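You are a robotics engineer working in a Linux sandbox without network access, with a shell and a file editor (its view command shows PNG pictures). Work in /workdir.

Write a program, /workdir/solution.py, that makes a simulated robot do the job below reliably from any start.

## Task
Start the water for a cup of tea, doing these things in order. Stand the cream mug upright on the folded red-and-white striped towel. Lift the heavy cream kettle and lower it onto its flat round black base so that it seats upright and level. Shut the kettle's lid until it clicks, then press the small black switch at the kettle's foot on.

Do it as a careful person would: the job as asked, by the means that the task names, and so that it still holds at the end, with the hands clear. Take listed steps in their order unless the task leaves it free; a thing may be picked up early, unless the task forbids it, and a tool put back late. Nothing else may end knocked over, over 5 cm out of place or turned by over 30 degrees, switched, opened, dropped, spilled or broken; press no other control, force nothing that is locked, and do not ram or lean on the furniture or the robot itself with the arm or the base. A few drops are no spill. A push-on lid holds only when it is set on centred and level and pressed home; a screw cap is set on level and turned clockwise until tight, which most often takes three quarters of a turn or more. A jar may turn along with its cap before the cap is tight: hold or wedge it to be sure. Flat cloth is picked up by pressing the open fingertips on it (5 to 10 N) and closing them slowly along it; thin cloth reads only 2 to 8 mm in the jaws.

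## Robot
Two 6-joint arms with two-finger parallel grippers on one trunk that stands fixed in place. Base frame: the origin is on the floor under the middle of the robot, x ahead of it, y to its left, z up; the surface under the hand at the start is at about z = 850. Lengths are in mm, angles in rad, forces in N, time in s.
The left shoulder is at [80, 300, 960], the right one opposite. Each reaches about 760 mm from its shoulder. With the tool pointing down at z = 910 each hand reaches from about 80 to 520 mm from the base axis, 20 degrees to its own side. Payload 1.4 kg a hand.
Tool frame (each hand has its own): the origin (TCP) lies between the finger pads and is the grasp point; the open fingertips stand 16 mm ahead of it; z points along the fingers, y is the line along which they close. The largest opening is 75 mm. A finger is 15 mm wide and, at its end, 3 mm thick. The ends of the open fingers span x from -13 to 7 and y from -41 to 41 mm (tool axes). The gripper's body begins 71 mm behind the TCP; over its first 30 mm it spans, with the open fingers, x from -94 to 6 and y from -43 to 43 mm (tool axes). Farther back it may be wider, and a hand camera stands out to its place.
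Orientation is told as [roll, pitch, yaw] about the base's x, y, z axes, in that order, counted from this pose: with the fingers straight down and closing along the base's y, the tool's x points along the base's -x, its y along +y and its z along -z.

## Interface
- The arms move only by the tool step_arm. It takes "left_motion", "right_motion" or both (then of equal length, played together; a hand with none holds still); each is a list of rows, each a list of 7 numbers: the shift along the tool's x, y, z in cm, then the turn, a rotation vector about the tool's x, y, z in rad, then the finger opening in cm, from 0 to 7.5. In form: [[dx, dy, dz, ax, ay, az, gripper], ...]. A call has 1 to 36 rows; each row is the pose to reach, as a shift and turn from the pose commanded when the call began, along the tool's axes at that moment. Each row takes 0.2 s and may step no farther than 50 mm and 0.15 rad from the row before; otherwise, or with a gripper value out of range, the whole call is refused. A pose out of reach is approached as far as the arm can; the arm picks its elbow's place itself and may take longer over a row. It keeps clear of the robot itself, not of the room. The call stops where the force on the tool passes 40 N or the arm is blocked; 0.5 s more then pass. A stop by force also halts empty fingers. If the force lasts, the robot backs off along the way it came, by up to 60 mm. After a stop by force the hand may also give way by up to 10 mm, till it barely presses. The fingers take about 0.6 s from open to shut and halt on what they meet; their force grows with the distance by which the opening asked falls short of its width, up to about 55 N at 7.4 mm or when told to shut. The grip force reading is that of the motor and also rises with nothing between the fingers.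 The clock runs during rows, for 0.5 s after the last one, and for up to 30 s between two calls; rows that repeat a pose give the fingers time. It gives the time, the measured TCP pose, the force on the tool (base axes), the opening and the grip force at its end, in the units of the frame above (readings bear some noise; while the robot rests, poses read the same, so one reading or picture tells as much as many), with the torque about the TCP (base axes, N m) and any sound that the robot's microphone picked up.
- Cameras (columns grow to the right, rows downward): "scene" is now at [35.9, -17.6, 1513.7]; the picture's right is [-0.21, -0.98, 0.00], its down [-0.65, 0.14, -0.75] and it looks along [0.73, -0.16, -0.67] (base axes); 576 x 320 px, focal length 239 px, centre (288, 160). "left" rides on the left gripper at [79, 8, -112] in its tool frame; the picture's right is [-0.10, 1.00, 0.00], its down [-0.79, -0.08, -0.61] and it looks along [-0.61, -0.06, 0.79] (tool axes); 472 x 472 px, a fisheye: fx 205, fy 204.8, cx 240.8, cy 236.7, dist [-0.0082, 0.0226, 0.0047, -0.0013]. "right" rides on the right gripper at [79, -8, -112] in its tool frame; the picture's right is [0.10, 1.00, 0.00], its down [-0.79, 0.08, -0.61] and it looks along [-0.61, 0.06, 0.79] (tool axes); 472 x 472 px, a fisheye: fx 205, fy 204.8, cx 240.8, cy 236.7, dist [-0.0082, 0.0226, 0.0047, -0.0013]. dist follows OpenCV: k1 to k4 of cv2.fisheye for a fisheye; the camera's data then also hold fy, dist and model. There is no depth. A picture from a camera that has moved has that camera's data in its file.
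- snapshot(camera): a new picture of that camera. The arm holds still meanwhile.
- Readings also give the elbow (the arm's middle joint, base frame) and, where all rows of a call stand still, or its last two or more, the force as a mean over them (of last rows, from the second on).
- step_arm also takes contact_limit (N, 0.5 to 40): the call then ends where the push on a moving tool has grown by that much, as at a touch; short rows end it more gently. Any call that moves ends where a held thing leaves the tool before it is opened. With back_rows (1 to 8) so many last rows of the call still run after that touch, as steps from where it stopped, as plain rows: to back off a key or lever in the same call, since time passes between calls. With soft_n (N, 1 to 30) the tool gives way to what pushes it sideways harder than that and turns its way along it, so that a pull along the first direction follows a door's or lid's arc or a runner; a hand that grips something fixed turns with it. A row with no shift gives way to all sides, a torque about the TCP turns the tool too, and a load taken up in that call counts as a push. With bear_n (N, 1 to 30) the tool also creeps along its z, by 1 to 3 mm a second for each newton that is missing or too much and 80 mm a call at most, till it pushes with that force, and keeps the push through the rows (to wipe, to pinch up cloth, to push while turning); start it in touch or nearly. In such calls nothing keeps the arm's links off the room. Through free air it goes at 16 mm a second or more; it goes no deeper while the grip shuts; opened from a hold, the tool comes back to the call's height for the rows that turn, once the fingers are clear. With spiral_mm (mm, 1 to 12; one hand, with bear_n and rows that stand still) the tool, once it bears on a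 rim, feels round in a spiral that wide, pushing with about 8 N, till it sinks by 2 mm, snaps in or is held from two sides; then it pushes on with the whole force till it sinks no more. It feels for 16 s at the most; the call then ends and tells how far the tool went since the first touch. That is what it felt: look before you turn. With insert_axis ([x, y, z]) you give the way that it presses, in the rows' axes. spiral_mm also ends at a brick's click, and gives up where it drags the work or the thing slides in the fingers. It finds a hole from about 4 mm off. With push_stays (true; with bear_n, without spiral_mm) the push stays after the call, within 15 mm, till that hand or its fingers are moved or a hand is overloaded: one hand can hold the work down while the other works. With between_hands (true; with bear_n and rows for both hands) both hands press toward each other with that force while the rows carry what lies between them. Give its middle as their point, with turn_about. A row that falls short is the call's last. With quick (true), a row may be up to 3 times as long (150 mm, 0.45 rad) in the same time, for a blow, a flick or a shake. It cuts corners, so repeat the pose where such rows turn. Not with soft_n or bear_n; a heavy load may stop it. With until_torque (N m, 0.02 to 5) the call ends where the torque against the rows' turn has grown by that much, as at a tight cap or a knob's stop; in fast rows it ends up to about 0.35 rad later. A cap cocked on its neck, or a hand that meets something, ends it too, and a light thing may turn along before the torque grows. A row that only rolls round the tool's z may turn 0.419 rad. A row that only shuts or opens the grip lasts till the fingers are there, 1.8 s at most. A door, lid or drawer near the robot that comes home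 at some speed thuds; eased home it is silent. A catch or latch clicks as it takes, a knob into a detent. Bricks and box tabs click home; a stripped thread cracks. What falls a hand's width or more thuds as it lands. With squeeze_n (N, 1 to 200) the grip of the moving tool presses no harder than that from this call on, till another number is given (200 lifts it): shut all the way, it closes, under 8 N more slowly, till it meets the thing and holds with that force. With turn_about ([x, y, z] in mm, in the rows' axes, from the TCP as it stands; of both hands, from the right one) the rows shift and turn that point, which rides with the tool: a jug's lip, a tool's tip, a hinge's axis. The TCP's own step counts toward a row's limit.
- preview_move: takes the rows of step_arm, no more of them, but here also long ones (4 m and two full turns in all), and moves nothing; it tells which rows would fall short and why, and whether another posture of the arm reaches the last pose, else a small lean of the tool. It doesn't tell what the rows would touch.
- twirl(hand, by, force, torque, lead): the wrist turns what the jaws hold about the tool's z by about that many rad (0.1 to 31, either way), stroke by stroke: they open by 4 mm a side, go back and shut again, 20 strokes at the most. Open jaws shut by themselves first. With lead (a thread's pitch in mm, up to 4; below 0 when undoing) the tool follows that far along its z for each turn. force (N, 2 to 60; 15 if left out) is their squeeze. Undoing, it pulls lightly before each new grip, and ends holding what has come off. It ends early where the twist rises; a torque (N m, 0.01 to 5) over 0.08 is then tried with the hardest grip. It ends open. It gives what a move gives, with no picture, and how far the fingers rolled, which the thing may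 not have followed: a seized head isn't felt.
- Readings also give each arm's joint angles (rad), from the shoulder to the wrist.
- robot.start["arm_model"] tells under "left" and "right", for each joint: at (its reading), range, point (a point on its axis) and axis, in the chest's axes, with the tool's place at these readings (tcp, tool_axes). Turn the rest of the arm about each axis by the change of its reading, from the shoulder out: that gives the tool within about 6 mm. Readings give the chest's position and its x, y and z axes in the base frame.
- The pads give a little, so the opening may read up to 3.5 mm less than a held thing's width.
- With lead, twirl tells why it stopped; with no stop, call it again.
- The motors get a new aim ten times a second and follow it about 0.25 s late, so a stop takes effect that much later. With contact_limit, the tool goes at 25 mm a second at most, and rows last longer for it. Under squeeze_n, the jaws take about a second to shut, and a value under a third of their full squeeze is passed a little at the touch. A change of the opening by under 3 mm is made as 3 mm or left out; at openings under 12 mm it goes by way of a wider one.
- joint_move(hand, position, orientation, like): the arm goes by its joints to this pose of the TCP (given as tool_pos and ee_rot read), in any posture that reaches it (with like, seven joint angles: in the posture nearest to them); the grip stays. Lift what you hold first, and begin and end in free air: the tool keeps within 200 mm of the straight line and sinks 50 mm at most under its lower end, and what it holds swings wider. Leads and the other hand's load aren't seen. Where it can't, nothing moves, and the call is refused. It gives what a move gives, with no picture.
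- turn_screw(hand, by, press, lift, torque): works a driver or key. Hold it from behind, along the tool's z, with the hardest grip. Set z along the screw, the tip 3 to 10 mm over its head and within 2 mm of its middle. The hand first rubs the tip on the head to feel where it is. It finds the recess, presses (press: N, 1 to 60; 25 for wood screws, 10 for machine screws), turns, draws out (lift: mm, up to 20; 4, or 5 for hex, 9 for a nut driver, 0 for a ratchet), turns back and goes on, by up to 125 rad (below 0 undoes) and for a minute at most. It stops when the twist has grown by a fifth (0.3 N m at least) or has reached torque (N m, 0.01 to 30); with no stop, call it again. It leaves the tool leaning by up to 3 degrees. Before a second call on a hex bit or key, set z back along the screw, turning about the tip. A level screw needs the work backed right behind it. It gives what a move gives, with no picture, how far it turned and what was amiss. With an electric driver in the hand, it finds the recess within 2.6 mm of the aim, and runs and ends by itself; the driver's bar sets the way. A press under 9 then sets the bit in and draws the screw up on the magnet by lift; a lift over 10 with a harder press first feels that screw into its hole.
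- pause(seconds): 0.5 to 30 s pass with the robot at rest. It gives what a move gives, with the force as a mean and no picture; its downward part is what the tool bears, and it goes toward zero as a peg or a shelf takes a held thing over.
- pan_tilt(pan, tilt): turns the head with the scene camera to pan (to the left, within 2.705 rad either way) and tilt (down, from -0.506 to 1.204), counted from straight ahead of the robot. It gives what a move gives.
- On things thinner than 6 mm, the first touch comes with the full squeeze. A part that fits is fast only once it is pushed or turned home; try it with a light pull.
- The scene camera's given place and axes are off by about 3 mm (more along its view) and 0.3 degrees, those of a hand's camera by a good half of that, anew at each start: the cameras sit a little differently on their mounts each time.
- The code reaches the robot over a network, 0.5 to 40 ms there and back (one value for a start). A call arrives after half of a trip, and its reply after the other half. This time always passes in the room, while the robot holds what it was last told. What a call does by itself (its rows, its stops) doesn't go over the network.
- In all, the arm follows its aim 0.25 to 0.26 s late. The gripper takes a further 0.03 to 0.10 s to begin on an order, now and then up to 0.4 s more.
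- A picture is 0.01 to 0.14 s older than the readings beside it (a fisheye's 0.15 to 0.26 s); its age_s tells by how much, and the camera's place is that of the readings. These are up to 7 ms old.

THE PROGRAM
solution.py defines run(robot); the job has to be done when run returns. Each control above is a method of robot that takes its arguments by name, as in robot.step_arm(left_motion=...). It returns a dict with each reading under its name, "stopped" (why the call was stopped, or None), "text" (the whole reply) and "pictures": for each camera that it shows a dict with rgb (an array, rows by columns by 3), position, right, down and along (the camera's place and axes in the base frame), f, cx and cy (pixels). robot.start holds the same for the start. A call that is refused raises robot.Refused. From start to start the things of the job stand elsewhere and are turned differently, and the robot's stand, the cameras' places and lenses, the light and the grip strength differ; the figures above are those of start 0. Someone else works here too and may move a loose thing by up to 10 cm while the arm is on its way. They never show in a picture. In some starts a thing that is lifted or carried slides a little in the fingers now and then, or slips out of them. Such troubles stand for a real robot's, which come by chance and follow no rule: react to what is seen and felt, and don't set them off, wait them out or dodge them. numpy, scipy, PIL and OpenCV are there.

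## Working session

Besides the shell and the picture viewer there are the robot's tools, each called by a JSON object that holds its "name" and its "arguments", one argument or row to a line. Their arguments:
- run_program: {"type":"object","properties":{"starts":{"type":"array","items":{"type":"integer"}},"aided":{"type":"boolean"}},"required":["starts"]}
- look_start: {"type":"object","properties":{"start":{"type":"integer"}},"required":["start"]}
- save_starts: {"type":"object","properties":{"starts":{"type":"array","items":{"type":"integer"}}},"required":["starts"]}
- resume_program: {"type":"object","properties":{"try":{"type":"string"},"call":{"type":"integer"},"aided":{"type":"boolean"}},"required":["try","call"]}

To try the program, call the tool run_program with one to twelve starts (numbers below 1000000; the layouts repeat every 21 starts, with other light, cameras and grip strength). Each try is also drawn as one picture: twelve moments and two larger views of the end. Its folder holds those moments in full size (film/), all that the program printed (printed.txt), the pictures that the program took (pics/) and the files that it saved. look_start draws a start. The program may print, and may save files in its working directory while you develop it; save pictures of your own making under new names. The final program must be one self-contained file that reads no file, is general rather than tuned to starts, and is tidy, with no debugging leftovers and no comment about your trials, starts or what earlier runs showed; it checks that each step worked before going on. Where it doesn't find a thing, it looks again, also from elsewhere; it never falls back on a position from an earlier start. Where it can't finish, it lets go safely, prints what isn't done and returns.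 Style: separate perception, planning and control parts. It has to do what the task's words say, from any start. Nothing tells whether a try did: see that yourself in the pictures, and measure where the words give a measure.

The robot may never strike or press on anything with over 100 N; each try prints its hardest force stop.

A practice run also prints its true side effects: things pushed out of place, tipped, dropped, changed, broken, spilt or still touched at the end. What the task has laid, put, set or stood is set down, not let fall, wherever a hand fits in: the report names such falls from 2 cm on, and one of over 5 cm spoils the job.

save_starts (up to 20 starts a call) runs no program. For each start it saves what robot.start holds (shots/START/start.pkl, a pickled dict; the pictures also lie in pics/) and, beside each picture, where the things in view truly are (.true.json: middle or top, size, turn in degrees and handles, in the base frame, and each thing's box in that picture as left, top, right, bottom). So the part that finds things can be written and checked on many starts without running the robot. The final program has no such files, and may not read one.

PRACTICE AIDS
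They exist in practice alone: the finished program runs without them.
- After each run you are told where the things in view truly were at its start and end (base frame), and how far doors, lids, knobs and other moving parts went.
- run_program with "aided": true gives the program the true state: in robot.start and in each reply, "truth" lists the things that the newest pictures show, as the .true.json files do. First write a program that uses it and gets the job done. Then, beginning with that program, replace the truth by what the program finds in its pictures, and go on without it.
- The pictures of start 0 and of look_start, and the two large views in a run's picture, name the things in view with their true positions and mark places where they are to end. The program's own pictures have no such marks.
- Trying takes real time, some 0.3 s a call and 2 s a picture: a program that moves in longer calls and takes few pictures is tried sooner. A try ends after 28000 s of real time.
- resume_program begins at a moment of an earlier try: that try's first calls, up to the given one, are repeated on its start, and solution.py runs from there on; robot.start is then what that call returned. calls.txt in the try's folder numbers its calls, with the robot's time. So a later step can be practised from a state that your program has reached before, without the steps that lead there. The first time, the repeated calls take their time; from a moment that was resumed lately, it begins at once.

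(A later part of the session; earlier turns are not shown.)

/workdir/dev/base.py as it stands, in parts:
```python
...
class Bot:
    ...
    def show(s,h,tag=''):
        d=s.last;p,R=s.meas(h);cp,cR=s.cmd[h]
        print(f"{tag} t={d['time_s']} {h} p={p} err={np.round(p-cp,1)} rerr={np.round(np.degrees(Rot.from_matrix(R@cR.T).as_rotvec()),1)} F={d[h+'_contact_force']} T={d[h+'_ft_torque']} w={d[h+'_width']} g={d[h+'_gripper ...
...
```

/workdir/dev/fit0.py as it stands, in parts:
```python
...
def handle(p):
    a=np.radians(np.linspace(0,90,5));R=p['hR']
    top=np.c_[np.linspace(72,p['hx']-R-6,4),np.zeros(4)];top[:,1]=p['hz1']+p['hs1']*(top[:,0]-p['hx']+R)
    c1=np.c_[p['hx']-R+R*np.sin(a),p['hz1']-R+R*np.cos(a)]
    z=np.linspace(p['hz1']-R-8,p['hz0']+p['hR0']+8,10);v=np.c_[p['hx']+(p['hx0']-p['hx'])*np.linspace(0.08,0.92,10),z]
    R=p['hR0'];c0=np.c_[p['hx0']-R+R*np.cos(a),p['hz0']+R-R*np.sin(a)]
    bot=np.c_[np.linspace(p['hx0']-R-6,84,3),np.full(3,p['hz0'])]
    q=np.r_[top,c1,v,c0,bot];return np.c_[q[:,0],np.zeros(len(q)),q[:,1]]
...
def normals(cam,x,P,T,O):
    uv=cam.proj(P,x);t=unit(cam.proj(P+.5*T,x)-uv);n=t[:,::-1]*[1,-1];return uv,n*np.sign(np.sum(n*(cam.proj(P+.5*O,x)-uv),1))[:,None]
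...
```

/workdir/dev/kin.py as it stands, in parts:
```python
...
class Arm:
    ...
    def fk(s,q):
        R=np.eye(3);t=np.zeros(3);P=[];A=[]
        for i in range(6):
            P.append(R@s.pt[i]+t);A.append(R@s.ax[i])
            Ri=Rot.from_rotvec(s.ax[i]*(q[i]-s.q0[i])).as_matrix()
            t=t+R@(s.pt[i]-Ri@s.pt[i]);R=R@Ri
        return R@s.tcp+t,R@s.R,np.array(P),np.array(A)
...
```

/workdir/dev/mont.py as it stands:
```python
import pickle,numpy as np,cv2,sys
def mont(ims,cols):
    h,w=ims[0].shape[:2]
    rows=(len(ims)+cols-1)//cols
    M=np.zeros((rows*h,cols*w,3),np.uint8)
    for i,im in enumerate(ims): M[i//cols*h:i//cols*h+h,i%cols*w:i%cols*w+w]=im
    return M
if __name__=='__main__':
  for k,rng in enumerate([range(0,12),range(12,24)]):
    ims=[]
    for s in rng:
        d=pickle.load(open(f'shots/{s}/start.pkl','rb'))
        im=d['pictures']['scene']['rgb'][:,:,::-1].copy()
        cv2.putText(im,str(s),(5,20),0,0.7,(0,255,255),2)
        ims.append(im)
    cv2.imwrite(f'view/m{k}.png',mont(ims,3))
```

View /workdir/view/v.png

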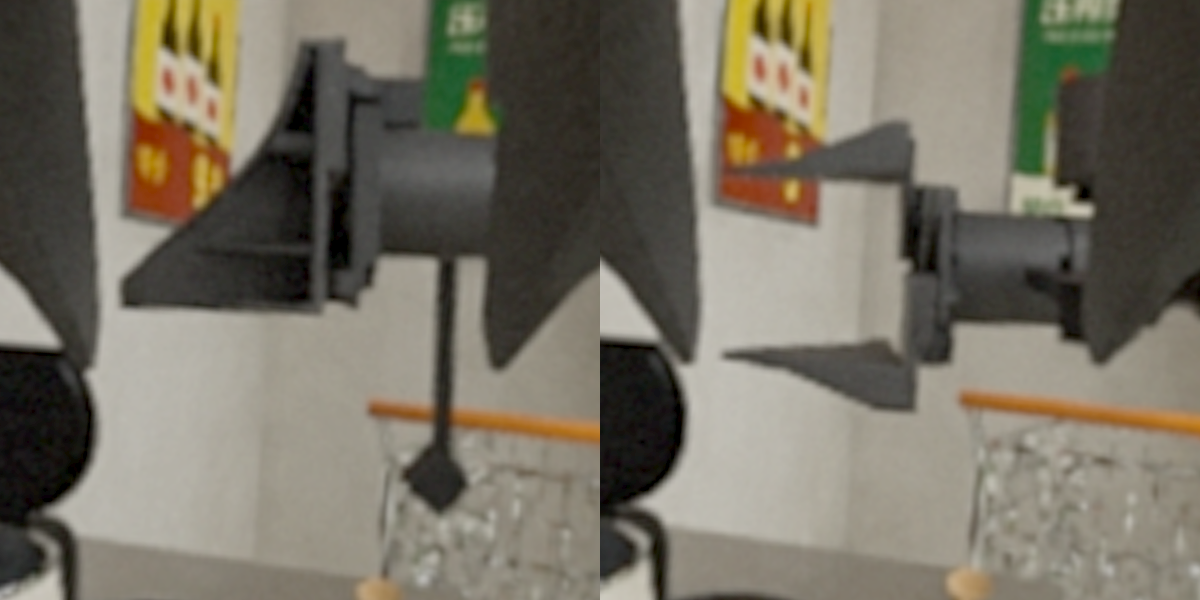

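```bash
cd /workdir; mkdir -p src; cat > src/00_head.py <<'E'
"""Start the water for tea: mug on the towel, kettle on its base, lid shut, switch on.

Parts: geometry, shapes, perception, planning, control, and the job itself.
Lengths are in mm, angles in rad, poses are 4 x 4 matrices in the robot's base frame.
"""
import cv2
import numpy as np
from scipy.ndimage import map_coordinates
from scipy.spatial.transform import Rotation

COUNTER_Z = 850.0
DEG = np.pi / 180
X, Y, Z = np.eye(3)
FINGERS_DOWN = np.diag([-1.0, 1.0, -1.0])


class Trouble(Exception):
    """A step did not work out; the message says what was seen or felt."""


E
cat > src/10_geometry.py <<'E'
# ======================================================================== geometry

def unit(v):
    return v / np.maximum(np.linalg.norm(v, axis=-1, keepdims=True), 1e-9)


def wrap(angle):
    return (angle + np.pi) % (2 * np.pi) - np.pi


def polar(radius, angle, z=0.0):
    return np.stack(np.broadcast_arrays(radius * np.cos(angle), radius * np.sin(angle), z), -1)


def bearing(v):
    return np.arctan2(v[..., 1], v[..., 0])


def turn(rotvec):
    return Rotation.from_rotvec(rotvec).as_matrix()


def rotvec(matrix):
    return Rotation.from_matrix(matrix).as_rotvec()


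def make_pose(position=(0, 0, 0), rotation=np.eye(3)):
    pose = np.eye(4)
    pose[:3, :3], pose[:3, 3] = rotation, position
    return pose


def upright(x, y, z, yaw=0.0):
    return make_pose((x, y, z), turn(yaw * Z))


def aimed(position, heading, tilt, roll=0.0):
    """Tool pose with the fingers raised by tilt from straight down, toward heading."""
    return make_pose(position, turn(heading * Z) @ turn(-tilt * Y) @ FINGERS_DOWN @ turn(roll * Z))


def inverse(pose):
    return make_pose(-pose[:3, :3].T @ pose[:3, 3], pose[:3, :3].T)


def to_world(pose, points):
    return np.asarray(points, float) @ pose[:3, :3].T + pose[:3, 3]


def to_local(pose, points):
    return (points - pose[:3, 3]) @ pose[:3, :3]


def shifted(pose, shift):
    return make_pose(pose[:3, 3] + shift, pose[:3, :3])


def displaced(pose, step, pivot=None):
    """The pose shifted by step[:3] and turned by step[3:] about the pivot (its origin if None)."""
    pivot = pose[:3, 3] if pivot is None else pivot
    spin = turn(step[3:])
    return make_pose(pivot + spin @ (pose[:3, 3] - pivot) + step[:3], spin @ pose[:3, :3])


def difference(start, end):
    """The step with which displaced() takes start to end."""
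    return np.r_[end[:3, 3] - start[:3, 3], rotvec(end[:3, :3] @ start[:3, :3].T)]


def gap(start, end):
    """Distance and angle between two poses."""
    step = difference(start, end)
    return np.linalg.norm(step[:3]), np.linalg.norm(step[3:])


def between(start, end, stride, swing):
    """Poses along the straight way, at most stride and swing apart; the last one is end."""
    step = difference(start, end)
    count = max(1, int(np.ceil(max(np.linalg.norm(step[:3]) / stride, np.linalg.norm(step[3:]) / swing))))
    return [displaced(start, step * k / count) for k in range(1, count + 1)]


def yaw_of(pose):
    return bearing(pose[:3, 0])


def lean_of(pose):
    return np.arccos(np.clip(pose[2, 2], -1, 1))


def distance_to_path(points, path):
    """Distance from each point to a polyline."""
    start, along = path[:-1], np.diff(path, axis=0)
    offset = points[..., None, :] - start
    share = np.clip((offset * along).sum(-1) / (along * along).sum(-1), 0, 1)
    return np.sqrt(((offset - share[..., None] * along) ** 2).sum(-1).min(-1))


def distance_to_drum(points, radius, bottom, top):
    """Signed distance to an upright cylinder round the z axis."""
    out = np.hypot(points[..., 0], points[..., 1]) - radius
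    over = np.maximum(bottom - points[..., 2], points[..., 2] - top)
    return np.hypot(np.maximum(out, 0), np.maximum(over, 0)) + np.minimum(np.maximum(out, over), 0)


E
cat > src/20_shapes.py <<'E'
# ======================================================================== shapes
# A shape's origin is the middle of its underside; its x points to the handle.
# An outline is an array of rows: point, tangent, outward direction, and +1 or -1
# for an edge whose inner side is the brighter or the darker one.

BRIGHT, DARK = 1.0, -1.0


def edge_rows(points, tangents, outward, shade):
    points, tangents, outward = np.broadcast_arrays(points, tangents, outward)
    return np.c_[points, tangents, outward, np.full(len(points), shade)]


def side_edges(profile, eye, count, shade):
    """The two flanks of a turned body whose profile lists (radius, height)."""
    z = np.linspace(profile[0, 1] + 2, profile[-1, 1] - 2, count)
    radius, below, above = (np.interp(z + dz, profile[:, 1], profile[:, 0]) for dz in (0, -2, 2))
    slope = (above - below) / 4
    half = np.arccos(np.clip((radius - slope * (z - eye[2])) / max(np.hypot(*eye[:2]), 1), -1, 1))
    return np.concatenate([edge_rows(polar(radius, a, z), polar(slope, a, 1.0), polar(1.0, a), shade)
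                           for a in (bearing(eye) + half, bearing(eye) - half)])


def ring_edges(radius, z, eye, first, last, count, outward, shade):
    """Part of a level circle; the angles count from the side that faces the eye."""
    a = bearing(eye) + np.linspace(first, last, count)
    return edge_rows(polar(radius, a, z), polar(1.0, a + np.pi / 2), polar(outward[0], a, outward[1]), shade)


def tube_edges(path, radii, eye, shade):
    tangents = unit(np.gradient(path, axis=0))
    across = unit(np.cross(tangents, eye - path))
    offset = across * radii ** 2 / np.linalg.norm(across * radii, axis=1, keepdims=True)
    return np.concatenate([edge_rows(path + s * offset, tangents, s * across, shade) for s in (1, -1)])


def line_edges(start, end, count, outward, shade):
    share = (np.arange(count)[:, None] + 0.5) / count
    return edge_rows(start + share * (end - start), unit(end - start), outward, shade)


def moved_edges(pose, rows):
    spin = pose[:3, :3].T
    return np.c_[to_world(pose, rows[:, :3]), rows[:, 3:6] @ spin, rows[:, 6:9] @ spin, rows[:, 9]]


def in_handle_plane(points):
    return np.insert(np.array(points, float), 1, 0.0, axis=1)


class Mug:
    RADIUS, HEIGHT, SIZE = 39.5, 95.0, 95.0
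    PROFILE = np.array([(38.0, 8), (38.7, 20), (39.5, 55), (40.0, 93)])
    HANDLE = in_handle_plane([(48, 80.5), (56, 80.5), (64, 76), (70, 67), (72.5, 56), (71.5, 44),
                              (66, 33), (58, 24), (49, 17.5)])

    def round_edges(self, eye):
        parts = [side_edges(self.PROFILE, eye, 11, BRIGHT),
                 ring_edges(37.6, 2.0, eye, -65 * DEG, 65 * DEG, 14, (1, -1), BRIGHT)]
        if eye[2] > self.HEIGHT + 10:
            parts.append(ring_edges(38.7, 94.5, eye, 105 * DEG, 255 * DEG, 14, (1, 1), BRIGHT))
        return np.concatenate(parts)

    def other_edges(self, eye):
        rows = tube_edges(self.HANDLE, np.array([4.5, 6.2, 4.5]), eye, BRIGHT)
        behind = rows[:, None, :3] + unit(rows[:, :3] - eye)[:, None] * np.arange(0, 90, 6)[:, None]
        return rows[self.body_distance(behind).min(1) > 2]

    def body_distance(self, points):
        return distance_to_drum(points, self.RADIUS - 1.5, 3, self.HEIGHT - 1.5)

    def distance(self, points):
        return np.minimum(self.body_distance(points), distance_to_path(points, self.HANDLE[::2]) - 5)


class Base:
    RADIUS, HEIGHT, SEAT, SIZE = 88.5, 23.0, 17.0, 95.0

    def round_edges(self, eye):
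        half = np.arccos(min(1.0, self.RADIUS / max(np.hypot(*eye[:2]), 1)))
        return np.concatenate([
            ring_edges(self.RADIUS, 0.0, eye, 0.1 - half, half - 0.1, 28, (1, -1), DARK),
            ring_edges(self.RADIUS, self.HEIGHT, eye, half + 0.1, 2 * np.pi - half - 0.1, 28, (1, 1), DARK),
            side_edges(np.array([(self.RADIUS, 0), (self.RADIUS, self.HEIGHT)]), eye, 3, DARK)])

    def other_edges(self, eye):
        return np.zeros((0, 10))

    def distance(self, points):
        return distance_to_drum(points, self.RADIUS - 1, 1, self.HEIGHT - 1)


class Kettle:
    RADIUS, HEIGHT, SIZE = 78.0, 196.0, 320.0
    PROFILE = np.array([(78.2, 15), (77.9, 30), (73.8, 70), (68.5, 120), (63.7, 165), (60.4, 188)])
    HANDLE = in_handle_plane([
        (72, 177.3), (80, 178), (88, 178.6), (97, 178.6), (107, 175.5), (115, 169), (120, 160), (122.3, 149),
        (123, 139), (123.6, 129), (124.2, 119), (124.8, 109), (125.4, 99), (126, 89), (126.6, 78), (126.5, 66),
        (123, 55), (116, 47.5), (105, 43), (96, 40.3), (87, 37.6)])
    HANDLE_RADIUS = 11.0
    WINDOW_BEARING = -102 * DEG
    HINGE = np.array([62.0, 0, 199])
    LID_OPEN, LID_RADIUS, LID_MIDDLE, LID_LENGTH = 82 * DEG, 57.6, 59.6, 103.0
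    KNOB = np.array([-74.0, 0, 16])
    SWITCH_BEARING, SWITCH_TRAVEL = -60 * DEG, 14 * DEG
    PADDLE = np.array([42.0, 0, 0])

    def __init__(self, lid=LID_OPEN, switch=0.0):
        self.lid, self.switch = lid, switch

    def lid_frame(self):
        """Frame at the hinge in which the lid lies along -x, with its knob toward +z."""
        return make_pose(self.HINGE, turn(self.lid * Y))

    def switch_frame(self):
        """Frame at the switch's pivot in which its lever lies along +x."""
        return make_pose(polar(72.0, self.SWITCH_BEARING, 22.0), turn(self.SWITCH_BEARING * Z) @ turn(self.switch * Y))

    def radius_at(self, z):
        return np.interp(z, self.PROFILE[:, 1], self.PROFILE[:, 0])

    def round_edges(self, eye):
        parts = [side_edges(self.PROFILE, eye, 18, BRIGHT),
                 ring_edges(78.2, 15.0, eye, -62 * DEG, 62 * DEG, 22, (0, -1), BRIGHT),
                 ring_edges(77.2, 0.0, eye, -62 * DEG, 62 * DEG, 16, (1, -1), DARK)]
        if eye[2] > self.HEIGHT + 35:
            parts.append(ring_edges(56.5, self.HEIGHT, eye, -60 * DEG, 60 * DEG, 14, (1, 0), DARK))
        return np.concatenate(parts)

    def other_edges(self, eye):
        return np.concatenate([tube_edges(self.HANDLE, np.array([11.2, 10.5, 11.2]), eye, DARK),
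                               self.window_edges(eye), self.lid_edges(eye), self.switch_edges(eye)])

    def window_edges(self, eye):
        if unit(eye[:2] - polar(70.0, self.WINDOW_BEARING)[:2]) @ polar(1.0, self.WINDOW_BEARING)[:2] < 0.5:
            return np.zeros((0, 10))
        z = np.linspace(40, 138, 9)
        radius, parts = self.radius_at(z) + 1, []
        for side, end in ((1, 34.1), (-1, 143.9)):
            a = self.WINDOW_BEARING + side * 12.2 / radius
            parts.append(edge_rows(polar(radius, a, z), Z, polar(1.0, a + side * np.pi / 2), DARK))
            a = self.WINDOW_BEARING + np.array([-0.06, 0.06])
            parts.append(edge_rows(polar(self.radius_at(end) + 1, a, end), polar(1.0, a + np.pi / 2), -side * Z, DARK))
        return np.concatenate(parts)

    def lid_edges(self, eye):
        frame = self.lid_frame()
        view = unit(to_local(frame, eye) + self.LID_MIDDLE * X)
        if abs(view[2]) < 0.35 or self.lid < 20 * DEG:
            return np.zeros((0, 10))
        a = np.pi + DEG * np.r_[np.linspace(45, 140, 8), -np.linspace(45, 140, 8)]
        outward = polar(1.0, a)
        points = self.LID_RADIUS * outward - self.LID_MIDDLE * X
        points[:, 2] = -0.7 - 1.3 * np.sign(view[2] * (outward @ view))
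        front = -self.LID_LENGTH * X
        return moved_edges(frame, np.r_[edge_rows(points, polar(1.0, a + np.pi / 2), outward, DARK),
                                        line_edges(front - 25 * Y, front + 25 * Y, 5, -X, DARK)])

    def switch_edges(self, eye):
        frame = self.switch_frame()
        eye, parts = to_local(frame, eye), []
        for start, end, outward in (((30, 12.6), (51, 12.6), Y), ((30, -12.6), (51, -12.6), -Y),
                                    ((53.6, -10), (53.6, 10), X)):
            start, end = np.r_[start, 0.0], np.r_[end, 0.0]
            z = -3.7 if outward @ (eye - start) * eye[2] > 0 else 1.0
            parts.append(line_edges(start + z * Z, end + z * Z, 3, outward, DARK))
        return moved_edges(frame, np.concatenate(parts))

    def body_distance(self, points):
        return distance_to_drum(points, self.radius_at(points[..., 2]) - 1, 1, self.HEIGHT - 1)

    def handle_distance(self, points):
        return distance_to_path(points, self.HANDLE[[0, 3, 5, 7, 15, 17, 20]]) - self.HANDLE_RADIUS

    def lid_distance(self, points):
        points = to_local(self.lid_frame(), points)
        disc = np.maximum(distance_to_drum(points + self.LID_MIDDLE * X, self.LID_RADIUS - 1, -1, 1),
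                          -points[..., 0] - self.LID_LENGTH + 1)
        return np.minimum(disc, np.linalg.norm(points - self.KNOB, axis=-1) - 12)

    def switch_distance(self, points):
        return distance_to_drum(to_local(self.switch_frame(), points) - self.PADDLE, 12.0, -3, 1)

    def distance(self, points):
        return np.minimum.reduce([self.body_distance(points), self.handle_distance(points),
                                  self.lid_distance(points), self.switch_distance(points)])


class Gripper:
    """The hand's solids in the tool frame; the opening is in mm."""
    FINGER = np.array([(7, 0, 16), (-6, 0, 16), (7, 3, 16), (-6, 3, 16), (8, 0, -66), (8, 24, -58), (8, 24, -70),
                       (-56, 0, -44), (-56, 16, -48), (-66, 24, -70), (-66, 0, -70)], float)
    BODY = np.array([(x, y, z) for x in (-96, 8) for y in (-44, 44) for z in (-60, -88)], float)
    MOTOR = np.concatenate([polar(31.0, np.arange(8) * np.pi / 4, z) - 44 * X for z in (-85.0, -200.0)])

    @classmethod
    def hulls(cls, opening):
        finger = cls.FINGER + Y * opening / 2
        return [finger, finger * (1, -1, 1), cls.BODY, cls.MOTOR]

    @staticmethod
    def finger_balls(opening):
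        """Balls (centre, radius) that fill both fingers."""
        balls = [(x, opening / 2 + r, z, r) for z, r, xs in (
            (14, 2, (5, -4)), (4, 3, (4, -4, -13)), (-8, 4.5, (3, -10, -22)), (-21, 6, (2, -10, -22, -32)),
            (-36, 8, (0, -14, -28, -42)), (-56, 12, (-4, -22, -40, -58))) for x in xs]
        return np.r_[balls, np.array(balls) * (1, -1, 1, 1)]

    @staticmethod
    def body_balls():
        """Balls that fill the gripper's body, its motor and the camera on its stalk."""
        plate = [(x, y, -76, 15) for x in (-82, -57, -32, -7) for y in (-30, 0, 30)]
        motor = [(-44, 0, z, 32) for z in (-105, -135, -165)]
        stalk = [(x, 0, -122, 10) for x in (0, 18, 36, 54)]
        return np.array(plate + motor + stalk + [(80, 0, -120, 22)], float)


class Thing:
    """A shape at a pose."""

    def __init__(self, name, shape, pose):
        self.name, self.shape, self.pose = name, shape, pose

    @property
    def position(self):
        return self.pose[:3, 3]

    def at(self, pose):
        return Thing(self.name, self.shape, pose)

    def outline(self, eye, round_only=False):
        eye = to_local(self.pose, eye)
        rows = self.shape.round_edges(eye)
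        return moved_edges(self.pose, rows if round_only else np.r_[rows, self.shape.other_edges(eye)])

    def distance(self, points):
        """Signed distance of the points, exact only near the thing."""
        local = to_local(self.pose, points)
        result = distance_to_drum(local, min(self.shape.SIZE, 140.0), 0, self.shape.SIZE) + 1
        near = result < 60
        result[near] = self.shape.distance(local[near])
        return result


E
cat > src/40_arm.py <<'E'
# ======================================================================== planning

class ArmModel:
    """Closed-form kinematics of one arm: a turning base, three pitch joints, wrist yaw and roll."""

    def __init__(self, start, side):
        model = start["arm_model"][side]
        points = np.array(model["point"]) + start["chest position"]
        axes, at = np.array(model["axis"]), np.array(model["at"])
        tool = make_pose(np.add(model["tcp"], start["chest position"]), np.array(model["tool_axes"]).T)
        foot, shoulder, _, elbow, wrist, on_yaw_axis, on_roll_axis = points
        hub = on_roll_axis + axes[6] * ((on_yaw_axis - on_roll_axis) @ axes[6])
        self.foot = np.r_[foot[:2], shoulder[2]]
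        self.offset, self.upper, self.fore, self.link = (
            np.linalg.norm(b - a) for a, b in ((self.foot, shoulder), (shoulder, elbow), (elbow, wrist), (wrist, hub)))
        self.hub = to_local(tool, hub)
        self.bend_offset = at[3] - np.arccos(unit(elbow - shoulder) @ unit(wrist - elbow))
        self.ranges = np.array(model["range"])[[1, 3, 4, 5, 6]]

    def solve(self, poses):
        """For each pose: the spare reach, the spare joint travel, and shoulder, elbow, wrist and hub."""
        poses = np.asarray(poses)
        hub = poses[..., :3, :3] @ self.hub + poses[..., :3, 3]
        ahead = unit((hub - self.foot) * (1, 1, 0))
        across = np.cross(Z, ahead)
        fingers, closing = poses[..., :3, 2], poses[..., :3, 1]
        sideways = (fingers * across).sum(-1)
        link = unit(fingers - sideways[..., None] * across)
        shoulder, wrist = self.foot + self.offset * ahead, hub - self.link * link
        out, up = ((wrist - shoulder) * ahead).sum(-1), (wrist - shoulder)[..., 2]
        span = np.hypot(out, up)
        bend = np.arccos(np.clip((span ** 2 - self.upper ** 2 - self.fore ** 2) / (2 * self.upper * self.fore), -1, 1))
        lift = np.arctan2(out, up) - np.arctan2(self.fore * np.sin(bend), self.upper + self.fore * np.cos(bend))
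        elbow = shoulder + self.upper * (np.sin(lift)[..., None] * ahead + np.cos(lift)[..., None] * Z)
        pitch = wrap(np.arctan2((link * ahead).sum(-1), link[..., 2]) - lift - bend - self.bend_offset)
        yaw_axis = np.cross(across, link)
        roll = np.arctan2((closing * yaw_axis).sum(-1), (poses[..., :3, 0] * yaw_axis).sum(-1))
        joints = np.stack([lift, bend + self.bend_offset, pitch, np.pi / 2 + np.arcsin(np.clip(sideways, -1, 1)), roll], -1)
        travel = np.minimum(joints - self.ranges[:, 0], self.ranges[:, 1] - joints).min(-1)
        return self.upper + self.fore - span, travel, np.stack([shoulder, elbow, wrist, hub], -2)


E
cat > dev/t_arm.py <<'E'
import pickle
exec(''.join(open(f'src/{f}.py').read() for f in('00_head','10_geometry','20_shapes','40_arm')))
st=pickle.load(open('shots/0/start.pkl','rb'))
import sys;sys.path.insert(0,'dev');import kin
for side in('left','right'):
    A=ArmModel(st,side);B=kin.Arm(st,side);print(A.foot,A.offset,A.upper,A.fore,A.link,A.hub,A.bend_offset)
    rng=np.random.default_rng(0)
    for i in range(4):
        q=B.q0+rng.uniform(-.5,.5,6)*[1,1,1,1,2,3.9];p,R,P,_=B.fk(q)
        r,t,pts=A.solve(make_pose(p,R));print(r.round(1),t.round(3),np.minimum(q-B.lim[:,0],B.lim[:,1]-q)[1:].min().round(3),(pts[1]-P[2]).round(1))
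E
python3 dev/t_arm.py
```

```text
[ 59.8 300.2 960.1] 20.000249998437518 263.96645620229845 252.22333357562297 74.00542023648994 [-4.40333906e+01 -4.66214716e-02 -1.66270855e+02] 0.24041615871671462
115.4 0.454 0.454 [-0.  0. -0.]
208.8 0.116 0.116 [-0. -0.  0.]
248.6 0.761 0.762 [-0.  0. -0.]
113.3 0.978 0.978 [-0. -0.  0.]
[  59.8 -299.8  960.1] 20.000249998437518 263.9936741666361 252.26004439863246 73.96872593263078 [-4.40371064e+01  1.66573245e-02 -1.66258503e+02] 0.23986567133010483
54.8 0.454 0.454 [-0.  0.  0.]
126.8 0.058 0.058 [ 0.  0. -0.]
159.9 0.815 0.815 [-0.  0.  0.]
53.3 0.869 0.869 [0. 0. 0.]
```

```bash
cd /workdir; cat > src/30_picture.py <<'E'
# ======================================================================== perception
# A spread is the expected error of a pose: x, y, z in mm, then turns about x, y, z.

def spread_of(across, up, lean, yaw):
    return np.array([across, across, up, lean * DEG, lean * DEG, yaw * DEG]) + 1e-6


def camera_pose(data):
    axes = np.array([data["right"], data["down"], data["along"]]).T
    return make_pose(data["position"], Rotation.from_matrix(axes).as_matrix())


class Picture:
    """One camera picture, with the camera's estimated pose and the pixels that the robot leaves clear."""
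    DIRECTIONS = 12

    def __init__(self, data, pose, spread, pivot=None):
        self.data, self.pose, self.spread = data, pose, spread
        self.pivot = pose[:3, 3] if pivot is None else pivot
        self.rgb = np.asarray(data["rgb"], np.float32)
        green, blue = self.rgb[..., 1], self.rgb[..., 2]
        self.cream = cv2.GaussianBlur(np.maximum(green + 0.8 * (green - blue), 0), (0, 0), 0.7)
        self.clear = np.zeros(green.shape, np.uint8)
        self.clear[2:-2, 2:-2] = 1
        if "dist" in data:
            v, u = np.indices(green.shape)
            self.clear[np.hypot(u - data["cx"], v - data["cy"]) > 0.48 * len(green)] = 0
        self._edge_distances = None

    @property
    def eye(self):
        return self.pose[:3, 3]

    def project(self, points):
        local, data = to_local(self.pose, points), self.data
        if "dist" in data:
            off_axis = np.maximum(np.hypot(local[..., 0], local[..., 1]), 1e-9)
            angle = np.arctan2(off_axis, local[..., 2])
            square = np.minimum(angle, 1.6) ** 2
            scale = angle * (1 + square * np.polyval(data["dist"][::-1], square)) / off_axis
        else:
            scale = 1 / np.maximum(local[..., 2], 1.0)
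        return local[..., :2] * scale[..., None] * (data["f"], data.get("fy", data["f"])) + (data["cx"], data["cy"])

    def lookup(self, image, pixels):
        """The image's nearest values; those of its border stand for all that lies outside."""
        u, v = (np.clip(np.rint(pixels[..., k]), 0, image.shape[1 - k] - 1).astype(int) for k in (0, 1))
        return image[v, u]

    def cover(self, points, margin=0):
        """Mark the convex hull of these points as hidden."""
        hull = cv2.convexHull(np.rint(np.clip(self.project(points), -2000, 2000)).astype(np.int32))
        cv2.fillConvexPoly(self.clear, hull, 0)
        if margin:
            cv2.polylines(self.clear, [hull], True, 0, 2 * margin)

    def edge_distances(self):
        """For each direction of falling brightness, each pixel's distance to such an edge."""
        if self._edge_distances is None:
            level = np.log(self.cream + 25)
            fall = [(-500 * cv2.Sobel(level, cv2.CV_32F, *order)).astype(np.int16) for order in ((1, 0), (0, 1))]
            edges = (cv2.Canny(*fall, 90, 200, L2gradient=True) > 0) & (self.clear > 0)
            direction = np.arctan2(fall[1], fall[0])
            self._edge_distances = np.stack([
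                cv2.distanceTransform(np.uint8(~(edges & (np.cos(direction - a) > 0.88))), cv2.DIST_L2, 3)
                for a in 2 * np.pi * np.arange(self.DIRECTIONS) / self.DIRECTIONS], -1)
        return self._edge_distances


class Contour:
    """The part of a thing's outline that a picture should show."""

    def __init__(self, picture, thing, others=(), round_only=False):
        rows = thing.outline(picture.eye, round_only)
        rows = rows[picture.lookup(picture.clear, picture.project(rows[:, :3])) > 0]
        if not round_only:
            rows = rows[self.in_sight(rows[:, :3], picture.eye, [thing, *others])]
        self.picture, self.points, self.shades = picture, rows[:, :3], rows[:, 9]
        self.pixels = picture.project(self.points)
        self.slopes = np.stack([picture.project(self.points + axis) - self.pixels for axis in (X, Y, Z)], -1)
        across = unit(np.einsum("nij,nj->ni", self.slopes, rows[:, 3:6]))[:, ::-1] * (1, -1)
        self.normals = across * np.sign(np.einsum("ni,nij,nj->n", across, self.slopes, rows[:, 6:9]))[:, None]

    def __len__(self):
        return len(self.points)

    @staticmethod
    def in_sight(points, eye, things):
        """Follow each point's ray to the eye, in strides as long as the room round it."""
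        ray, length = unit(eye - points), np.linalg.norm(eye - points, axis=1)
        gone, seen = np.full(len(points), 7.0), np.ones(len(points), bool)
        for _ in range(14):
            going = np.flatnonzero(seen & (gone < length))
            if not len(going):
                break
            room = np.min([t.distance(points[going] + gone[going, None] * ray[going]) for t in things], axis=0)
            seen[going] = room > -1.2
            gone[going] += np.maximum(room, 0.35 * gone[going].clip(10, 40))
        return seen

    def jacobian(self, pivot):
        """How far each edge moves outward, in pixels, for a small step of the thing about the pivot."""
        gradient = np.einsum("ni,nij->nj", self.normals, self.slopes)
        return np.c_[gradient, np.cross(self.points - pivot, gradient)]

    def nearness(self, steps, pivot, tolerance):
        """For each step of the thing, and each of its points: 1 on a fitting edge, 0 far from any, 0.4 if hidden."""
        spins = Rotation.from_rotvec(steps[:, 3:]).as_matrix()
        pixels = self.picture.project((self.points - pivot) @ spins.transpose(0, 2, 1) + pivot + steps[:, None, :3])
        maps = self.picture.edge_distances()
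        u, v = (np.clip(np.rint(pixels[..., k]), 0, maps.shape[1 - k] - 1).astype(int) for k in (0, 1))
        direction = np.rint(bearing(self.normals * self.shades[:, None]) * maps.shape[2] / (2 * np.pi)).astype(int)
        near = 1 / (1 + (maps[v, u, direction % maps.shape[2]] / tolerance) ** 2)
        return np.where(self.picture.clear[v, u] > 0, near, 0.4)

    def find_edges(self, reach):
        """The offset of the best edge within reach along each normal, and whether there is one."""
        offsets = np.arange(-reach - 1, reach + 1.01, 0.25)
        probes = self.pixels[:, None] + offsets[:, None] * self.normals[:, None]
        level = map_coordinates(self.picture.cream, [probes[..., 1], probes[..., 0]], order=1, mode="nearest")
        fall = (level[:, :-8] - level[:, 8:]) * self.shades[:, None]
        contrast = np.minimum(fall / (level[:, :-8] + level[:, 8:] + 30), 0.25)[:, 1:-1]
        offsets = offsets[5:-5]
        peaks = (fall[:, 1:-1] >= fall[:, :-2]) & (fall[:, 1:-1] > fall[:, 2:])
        merit = np.where(peaks, contrast * np.exp(-0.5 * (offsets / reach) ** 2), 0)
        return offsets[merit.argmax(1)], merit.max(1) > 0.03

    def matches(self):
        """How many of the points lie on an edge of the right kind."""
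        offsets, found = self.find_edges(2.5)
        return int((found & (np.abs(offsets) <= 1.3)).sum())

    def support(self):
        return self.matches() / max(len(self), 1)


def contours_of(picture, things, hiders=()):
    everything = [*things, *hiders]
    return [Contour(picture, thing, [t for t in everything if t is not thing]) for thing in things]


def search_step(contours, pivot, spread, widest, tries=2000):
    """The rigid step within the spread that best lays the contours on edges, by annealed sampling."""
    contours = [c for c in contours if len(c)]
    if not contours:
        return np.zeros(6)
    random = np.random.default_rng(0)
    jacobian = np.concatenate([c.jacobian(pivot) for c in contours])
    stiffness = jacobian.T @ jacobian / len(jacobian)
    steps = np.r_[np.zeros((1, 6)), random.normal(size=(tries, 6)) * spread]
    for tolerance in np.geomspace(widest, 1.2, 6):
        merit = sum(c.nearness(steps, pivot, tolerance).sum(1) for c in contours) / len(jacobian)
        best = steps[np.argsort(0.004 * ((steps / spread) ** 2).sum(1) - merit)[:40]]
        scatter = np.linalg.cholesky(np.linalg.inv(stiffness / (0.45 * tolerance) ** 2 + np.diag(4 / spread ** 2)))
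        steps = np.r_[best, np.repeat(best, 15, 0) + random.normal(size=(600, 6)) @ scatter.T]
    return best[0]


def search_thing(pictures, thing, spread, widest, hiders=()):
    """Move the thing to where the pictures show it."""
    contours = [Contour(picture, thing, hiders) for picture in pictures]
    thing.pose = displaced(thing.pose, search_step(contours, thing.position, spread, widest))


def search_camera(picture, things, hiders=()):
    """Move the picture's camera to where it shows the things as they stand."""
    step = search_step(contours_of(picture, things, hiders), picture.pivot, picture.spread, 7.0, tries=3000)
    picture.pose = inverse(displaced(np.eye(4), step, picture.pivot)) @ picture.pose


def refine(pictures, things, spreads, hiders=(), reaches=(4, 3, 2, 2), priors=None):
    """Fit the poses of things and cameras together to the edges, each held to its prior by its spread."""
    movers = [*things, *pictures]
    priors = priors or [m.pose for m in movers]
    firmness = 1 / np.concatenate([*spreads, *(p.spread for p in pictures)]) ** 2
    for reach in reaches:
        pivots = [t.position for t in things] + [p.pivot for p in pictures]
        blocks, offsets = [], []
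        for k, picture in enumerate(pictures, len(things)):
            for i, contour in enumerate(contours_of(picture, things, hiders)):
                offset, found = contour.find_edges(reach)
                block = np.zeros((len(contour), 6 * len(movers)))
                block[:, 6 * i:6 * i + 6] = contour.jacobian(pivots[i])
                block[:, 6 * k:6 * k + 6] = -contour.jacobian(pivots[k])
                blocks.append(block[found])
                offsets.append(offset[found])
        jacobian, offsets = np.concatenate(blocks), np.concatenate(offsets)
        gone = np.concatenate([difference(shifted(np.eye(4), pivot), m.pose @ inverse(prior) @ shifted(np.eye(4), pivot))
                               for m, prior, pivot in zip(movers, priors, pivots)])
        step = np.zeros(len(firmness))
        for _ in range(6):
            weights = 2 / (1 + ((offsets - jacobian @ step) / (0.35 * reach)) ** 2)
            step = np.linalg.solve(jacobian.T @ (jacobian * weights[:, None]) + np.diag(firmness),
                                   jacobian.T @ (weights * offsets) - firmness * gone)
        for mover, part, pivot in zip(movers, step.reshape(-1, 6), pivots):
            mover.pose = displaced(mover.pose, part, pivot)


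E
cat > dev/lib.py <<'E'
import glob,json,pickle,time,sys,os,re
sys.path.insert(0,'/workdir/dev')
from mont import mont
exec(compile(''.join(open(f).read() for f in sorted(glob.glob('/workdir/src/*.py'))),'all','exec'))
def load(f):
    d=json.load(open(f[:-4]+'.json'));d['rgb']=cv2.imread(f)[:,:,::-1].copy()
    for k in('position','right','down','along','dist'):
        if k in d:d[k]=np.array(d[k])
    return d
def truth_things(tr):
    T={}
    for t in tr:
        n=t['name']
        if 'centre' not in t: continue
        c=np.array(t['centre']);y=t.get('yaw',0)*DEG
        if n=='mug':T['mug']=Thing('mug',Mug(),upright(*(c-polar(19.,y))[:2],t['foot_top_z'][0],y))
        if n=='kettle':T['kettle']=Thing('kettle',Kettle(),upright(*(c-polar(31.5,y))[:2],t['foot_top_z'][0],y))
        if n=='kettle base':T['base']=Thing('base',Base(),upright(c[0],c[1],850.,0))
    return T
def start_truth(s):
    tr=[]
    for c in('scene','left','right'):tr+=json.load(open(f'/workdir/shots/{s%21}/pics/000_{c}.true.json'))['things']
    T=truth_things(tr);tw=[t for t in tr if 'towel' in t['name']][0]
    return T,np.array(tw['centre']),tw['yaw']*DEG,tr
def draw(pic,things,sc=1.5,hiders=()):
    im=(255*(pic.rgb[:,:,::-1]/255)**.7);im[pic.clear==0]*=(1,.75,.75);im=cv2.resize(im.astype(np.uint8),None,fx=sc,fy=sc,interpolation=cv2.INTER_CUBIC)
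    for c in contours_of(pic,things,hiders):
        if not len(c):continue
        o,f=c.find_edges(2.5)
        for q,k in zip(c.pixels,f&(abs(o)<=1.3)):
            x,y=np.rint((q+.5)*sc-.5).astype(int);im[max(y,0):y+2,max(x,0):x+2]=(0,255,0) if k else (255,0,255)
    return np.ascontiguousarray(im[::-1,::-1]) if 'dist' in pic.data else im
def mount_of(st,side):
    tool=make_pose(st[side+'_tool_pos'],Rotation.from_euler('xyz',st[side+'_ee_rot']).as_matrix()@FINGERS_DOWN)
    return inverse(tool)@camera_pose(st['pictures'][side])
np.set_printoptions(suppress=True,precision=1,linewidth=200)
def fmt(step): return f"{step[:3].round(1)} {np.degrees(step[3:]).round(1)}"
E
cat > dev/t_fit.py <<'E'
from lib import *
st=pickle.load(open('shots/0/start.pkl','rb'))
fs=sorted(glob.glob('runs/004_start0/pics/0[01][1-9]_right.png'))+[f for f in sorted(glob.glob('runs/005_start0/pics/*t.png')) if '000_' not in f]
ims=[]
for f in fs:
    side='left' if 'left' in f else 'right';M=mount_of(st,side);d=load(f);tool=camera_pose(d)@inverse(M);t=time.time()
    p=Picture(d,camera_pose(d),spread_of(7,10,3,3),tool[:3,3])
    for h in Gripper.hulls(75): p.cover(to_world(tool,h),4)
    T=list(start_truth(0)[0].values());pri=[x.pose for x in T]+[p.pose]
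    search_camera(p,T);t1=time.time();refine([p],T,[spread_of(.5,0,0,.5)]*3,priors=pri)
    print(f[-14:],fmt(difference(tool,p.pose@inverse(M))),[(c.matches(),len(c)) for c in contours_of(p,T)],round(t1-t,2),round(time.time()-t1,2))
    ims.append(draw(p,T,1.2))
cv2.imwrite('view/v.png',mont([ims[i] for i in(1,7,16)],3))
print(sorted(round(pickle.load(open(f'shots/{s}/start.pkl','rb'))['pictures']['scene']['f']) for s in range(40)))
print([pickle.load(open(f'shots/{s}/start.pkl','rb'))['pictures']['scene']['position'].round() for s in range(0,40,8)])
E
python3 dev/t_fit.py
```

```text
/005_right.png [ 0.  -0.6 -2.4] [0.1 1.4 1.4] [(18, 18), (109, 127), (0, 0)] 0.28 0.08
/007_right.png [ 1.2 -6.4 -2.5] [0.6 0.9 2.6] [(6, 10), (93, 120), (22, 22)] 0.31 0.1
/009_right.png [  3.8  -5.8 -12.4] [-0.3  1.5  3.4] [(0, 0), (56, 69), (0, 0)] 0.2 0.05
/011_right.png [3.4 2.5 6.7] [ 2.1 -0.   1.6] [(15, 21), (112, 122), (4, 4)] 0.31 0.1
/006_right.png [ -2.1   7.3 -18.6] [2.4 2.8 2.4] [(0, 0), (114, 127), (61, 62)] 0.27 0.09
/008_right.png [ 2.3  1.  -2.4] [2.2 0.8 1.9] [(0, 0), (81, 97), (56, 56)] 0.3 0.1
/010_right.png [ 8.   0.9 -5.8] [1.2 1.6 2.4] [(0, 0), (88, 114), (62, 62)] 0.31 0.11
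/012_right.png [ 2.3 -1.8 -6.1] [1.6 0.7 1.2] [(7, 16), (95, 119), (61, 61)] 0.38 0.1
/015_right.png [  1.6  -4.4 -12.2] [1.3 1.4 1.8] [(9, 17), (106, 126), (31, 32)] 0.29 0.1
/017_right.png [  1.2  -6.9 -12.3] [1.  1.8 2.3] [(9, 9), (150, 158), (34, 34)] 0.32 0.09
/019_right.png [-0.7 -3.9 -4.6] [0.5 0.7 1.8] [(0, 0), (142, 151), (26, 26)] 0.27 0.1
/021_right.png [ 2.  -3.7 -3.9] [1.1 1.8 1.4] [(57, 67), (77, 86), (61, 62)] 0.31 0.11
/024_right.png [ 0.2 -4.3 -3.9] [0.8 2.3 1.4] [(55, 62), (29, 33), (61, 62)] 0.26 0.07
/026_right.png [ 1.6  2.2 -7.4] [0.7 2.1 1.8] [(45, 64), (72, 101), (61, 62)] 0.32 0.11
s/030_left.png [  1.7   3.9 -11. ] [-0.3  3.6  0.9] [(41, 50), (69, 75), (34, 38)] 0.29 0.11
s/032_left.png [  1.5  11.3 -17.2] [1.1 3.4 0.5] [(39, 50), (134, 137), (40, 47)] 0.37 0.11
s/034_left.png [ -2.4   6.4 -17.8] [ 1.3  3.3 -0.1] [(24, 39), (109, 110), (45, 49)] 0.29 0.11
s/036_left.png [  4.4   1.3 -17.5] [0.7 2.6 0. ] [(11, 11), (128, 142), (45, 52)] 0.28 0.11
[192, 193, 198, 198, 198, 202, 203, 207, 208, 209, 210, 212, 214, 214, 214, 218, 219, 220, 224, 224, 226, 228, 228, 232, 235, 236, 237, 237, 239, 241, 242, 243, 251, 251, 253, 254, 255, 255, 256, 264]
[array([  36.,  -18., 1514.]), array([  39.,    5., 1516.]), array([  30.,   20., 1505.]), array([  36.,   -9., 1510.]), array([  24.,   23., 1498.])]
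```

View /workdir/view/v.png

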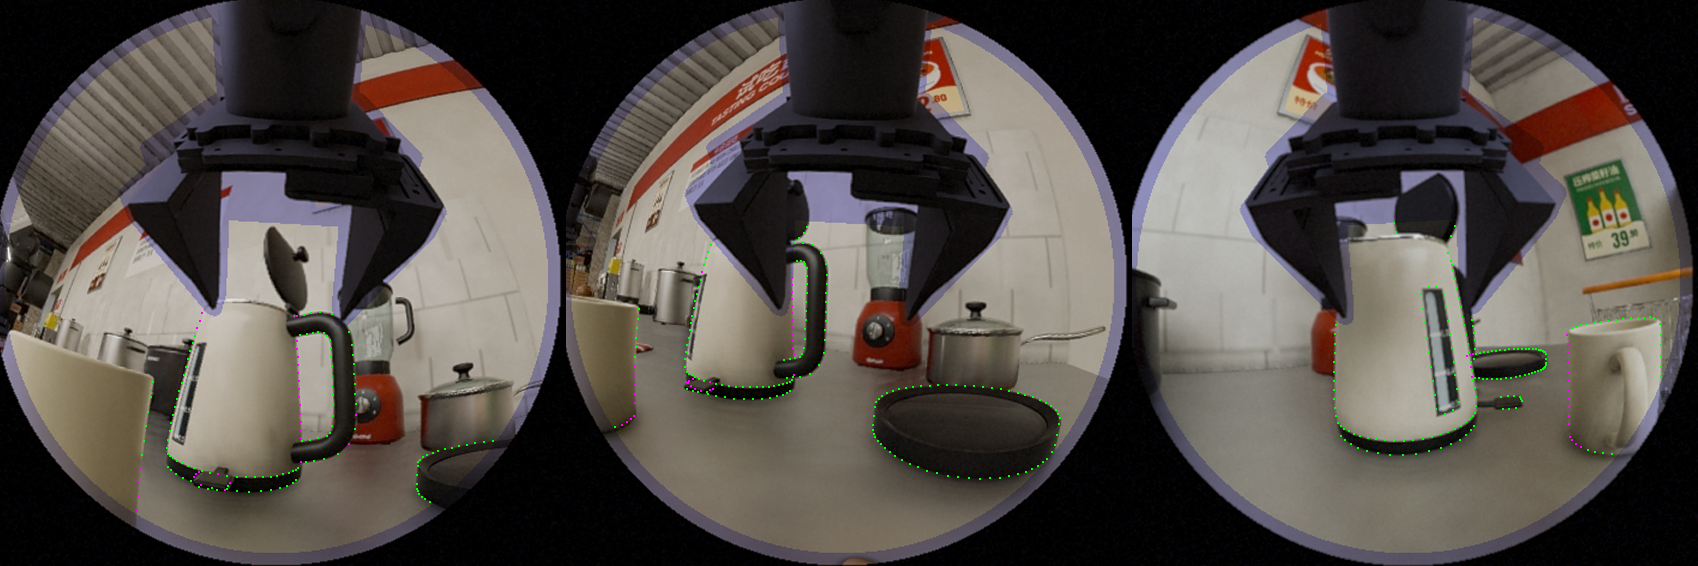

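```bash
cd /workdir; cat > dev/ctl0.py <<'E'
def truth_things(tr):
    T={}
    for t in tr:
        n=t['name']
        if 'centre' not in t: continue
        c=np.array(t['centre']);y=t.get('yaw',0)*DEG
        if n=='mug':T['mug']=Thing('mug',Mug(),upright(*(c-polar(19.,y))[:2],t['foot_top_z'][0],y))
        if n=='kettle':T['kettle']=Thing('kettle',Kettle(),upright(*(c-polar(31.5,y))[:2],t['foot_top_z'][0],y))
        if n=='kettle base':T['base']=Thing('base',Base(),upright(c[0],c[1],850.,0))
    return T
np.set_printoptions(suppress=True,precision=1,linewidth=200)
def fmt(step): return f"{step[:3].round(1)} {np.degrees(step[3:]).round(1)}"
def tstr(d,names=('kettle','kettle lid','kettle switch')):
    return ' | '.join(f"{t['name']} {t['centre']} "+(f"y{t['yaw']} tilt{t['tilt']} {t['foot_top_z']}" if 'yaw' in t else f"now {t['now']}") for t in d.get('truth',[]) if t['name'] in names and 'centre' in t)
class H:
    def __init__(s,robot,side):
        s.r=robot;s.side=side;s.d=robot.start;s.cmd=s.read();s.err=np.zeros(6);s.w=75.
        s.mount=inverse(s.read())@camera_pose(robot.start['pictures'][side]);s.names=('kettle','kettle lid','kettle switch')
    def read(s): return make_pose(s.d[s.side+'_tool_pos'],Rotation.from_euler('xyz',s.d[s.side+'_ee_rot']).as_matrix()@FINGERS_DOWN)
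    def true(s): return displaced(s.read(),s.err)
    def rows(s,poses,tag='',**kw):
        for i in range(0,len(poses),36):
            ch=poses[i:i+36];rows=[]
            for P in ch:
                D=inverse(s.cmd)@P;rows.append([*map(float,D[:3,3]/10),*map(float,rotvec(D[:3,:3])),s.w/10])
            s.d=d=s.r.step_arm(**{s.side+'_motion':rows},**kw);s.cmd=ch[-1];h=s.side
            extra={k:v for k,v in d.items() if not k.startswith(('left_','right_','chest','head','truth','pictures','text','time_s','stopped')) and 'joints allow' not in k}
            print(f"{tag} t={d['time_s']} p={s.read()[:3,3]} lag={fmt(difference(s.cmd,s.read()))} F={d[h+'_contact_force']} T={d[h+'_ft_torque']} w={d[h+'_width']} g={d[h+'_gripper_force']} stop={d['stopped']} {extra}\n      {tstr(d,s.names)}")
            if d['stopped']: s.cmd=s.read();break
    def go(s,T,v=30,av=.12,hold=0,tag='go',**kw):
        c=displaced(T,-s.err);s.rows(between(s.cmd,c,v,av)+[c]*hold,tag,**kw)
    def nudge(s,step,v=10,av=.05,hold=0,tag='nudge',**kw):
        c=displaced(s.cmd,np.array(step,float));s.rows(between(s.cmd,c,v,av)+[c]*hold,tag,**kw)
    def to(s,T,**kw): s.nudge(difference(s.true(),T),**kw)
    def grip(s,w,n=3,**kw): s.w=w;s.rows([s.cmd]*n,'grip',**kw)
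    def pic(s,sp=spread_of(7,10,3,3)):
        d=s.r.snapshot(camera=s.side)['pictures'][s.side];s.rd=camera_pose(d)@inverse(s.mount);tool=displaced(s.rd,s.err)
        p=Picture(d,tool@s.mount,sp,tool[:3,3])
        for h in Gripper.hulls(s.d[s.side+'_width']): p.cover(to_world(tool,h),4)
        return p
    def look(s,T):
        p=s.pic();T=[t.at(t.pose) for t in T];pri=[x.pose for x in T]+[p.pose]
        search_camera(p,T);refine([p],T,[spread_of(.5,0,0,.5)]*len(T),priors=pri)
        s.err=difference(s.rd,p.pose@inverse(s.mount));print('  look err',fmt(s.err),[(c.matches(),len(c)) for c in contours_of(p,T)])
def handle_grasp(k,head,tilt,zbar=112,depth=20):
    P=aimed((0,0,0),head,tilt);bar=to_world(k.pose,[124.7,0,zbar])
    return shifted(P,bar-P[:3,:3]@[-15,0,-depth])
E
cat > dev/e4.py <<'E'
def run(robot):
    T=truth_things(robot.start['truth']);k=T['kettle'];A=ArmModel(robot.start,'right')
    h=H(robot,'right');G=handle_grasp(k,HEAD*DEG,TILT*DEG)
    print(G[:3,3],A.solve(G)[:2])
    back=-polar(75.,HEAD*DEG)
    h.go(shifted(h.read(),110*Z));h.w=45
    h.go(shifted(G,back+60*Z));h.look(T.values())
    h.go(shifted(G,back));h.look(T.values())
    h.to(shifted(G,back*.6));h.look(T.values())
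    h.to(G);h.look(T.values());print('miss',fmt(difference(G,h.true())))
    h.to(G);h.grip(0,5);h.pic()
    for i in range(6):
        h.nudge([0,0,15,0,0,0],v=5,hold=2,tag='lift')
    h.pic();robot.snapshot(camera='scene')
    d=robot.pause(seconds=10);print(tstr(d),d['right_contact_force'],d['right_ft_torque'])
    h.pic()
    for i in range(6):
        h.nudge([0,0,-15,0,0,0],v=5,hold=2,tag='down')
    h.grip(45);h.nudge([*back,0,0,0])
E
(cat src/*.py dev/ctl0.py; echo "HEAD,TILT=25,72"; cat dev/e4.py) > solution.py
```

```text
(no output)
```

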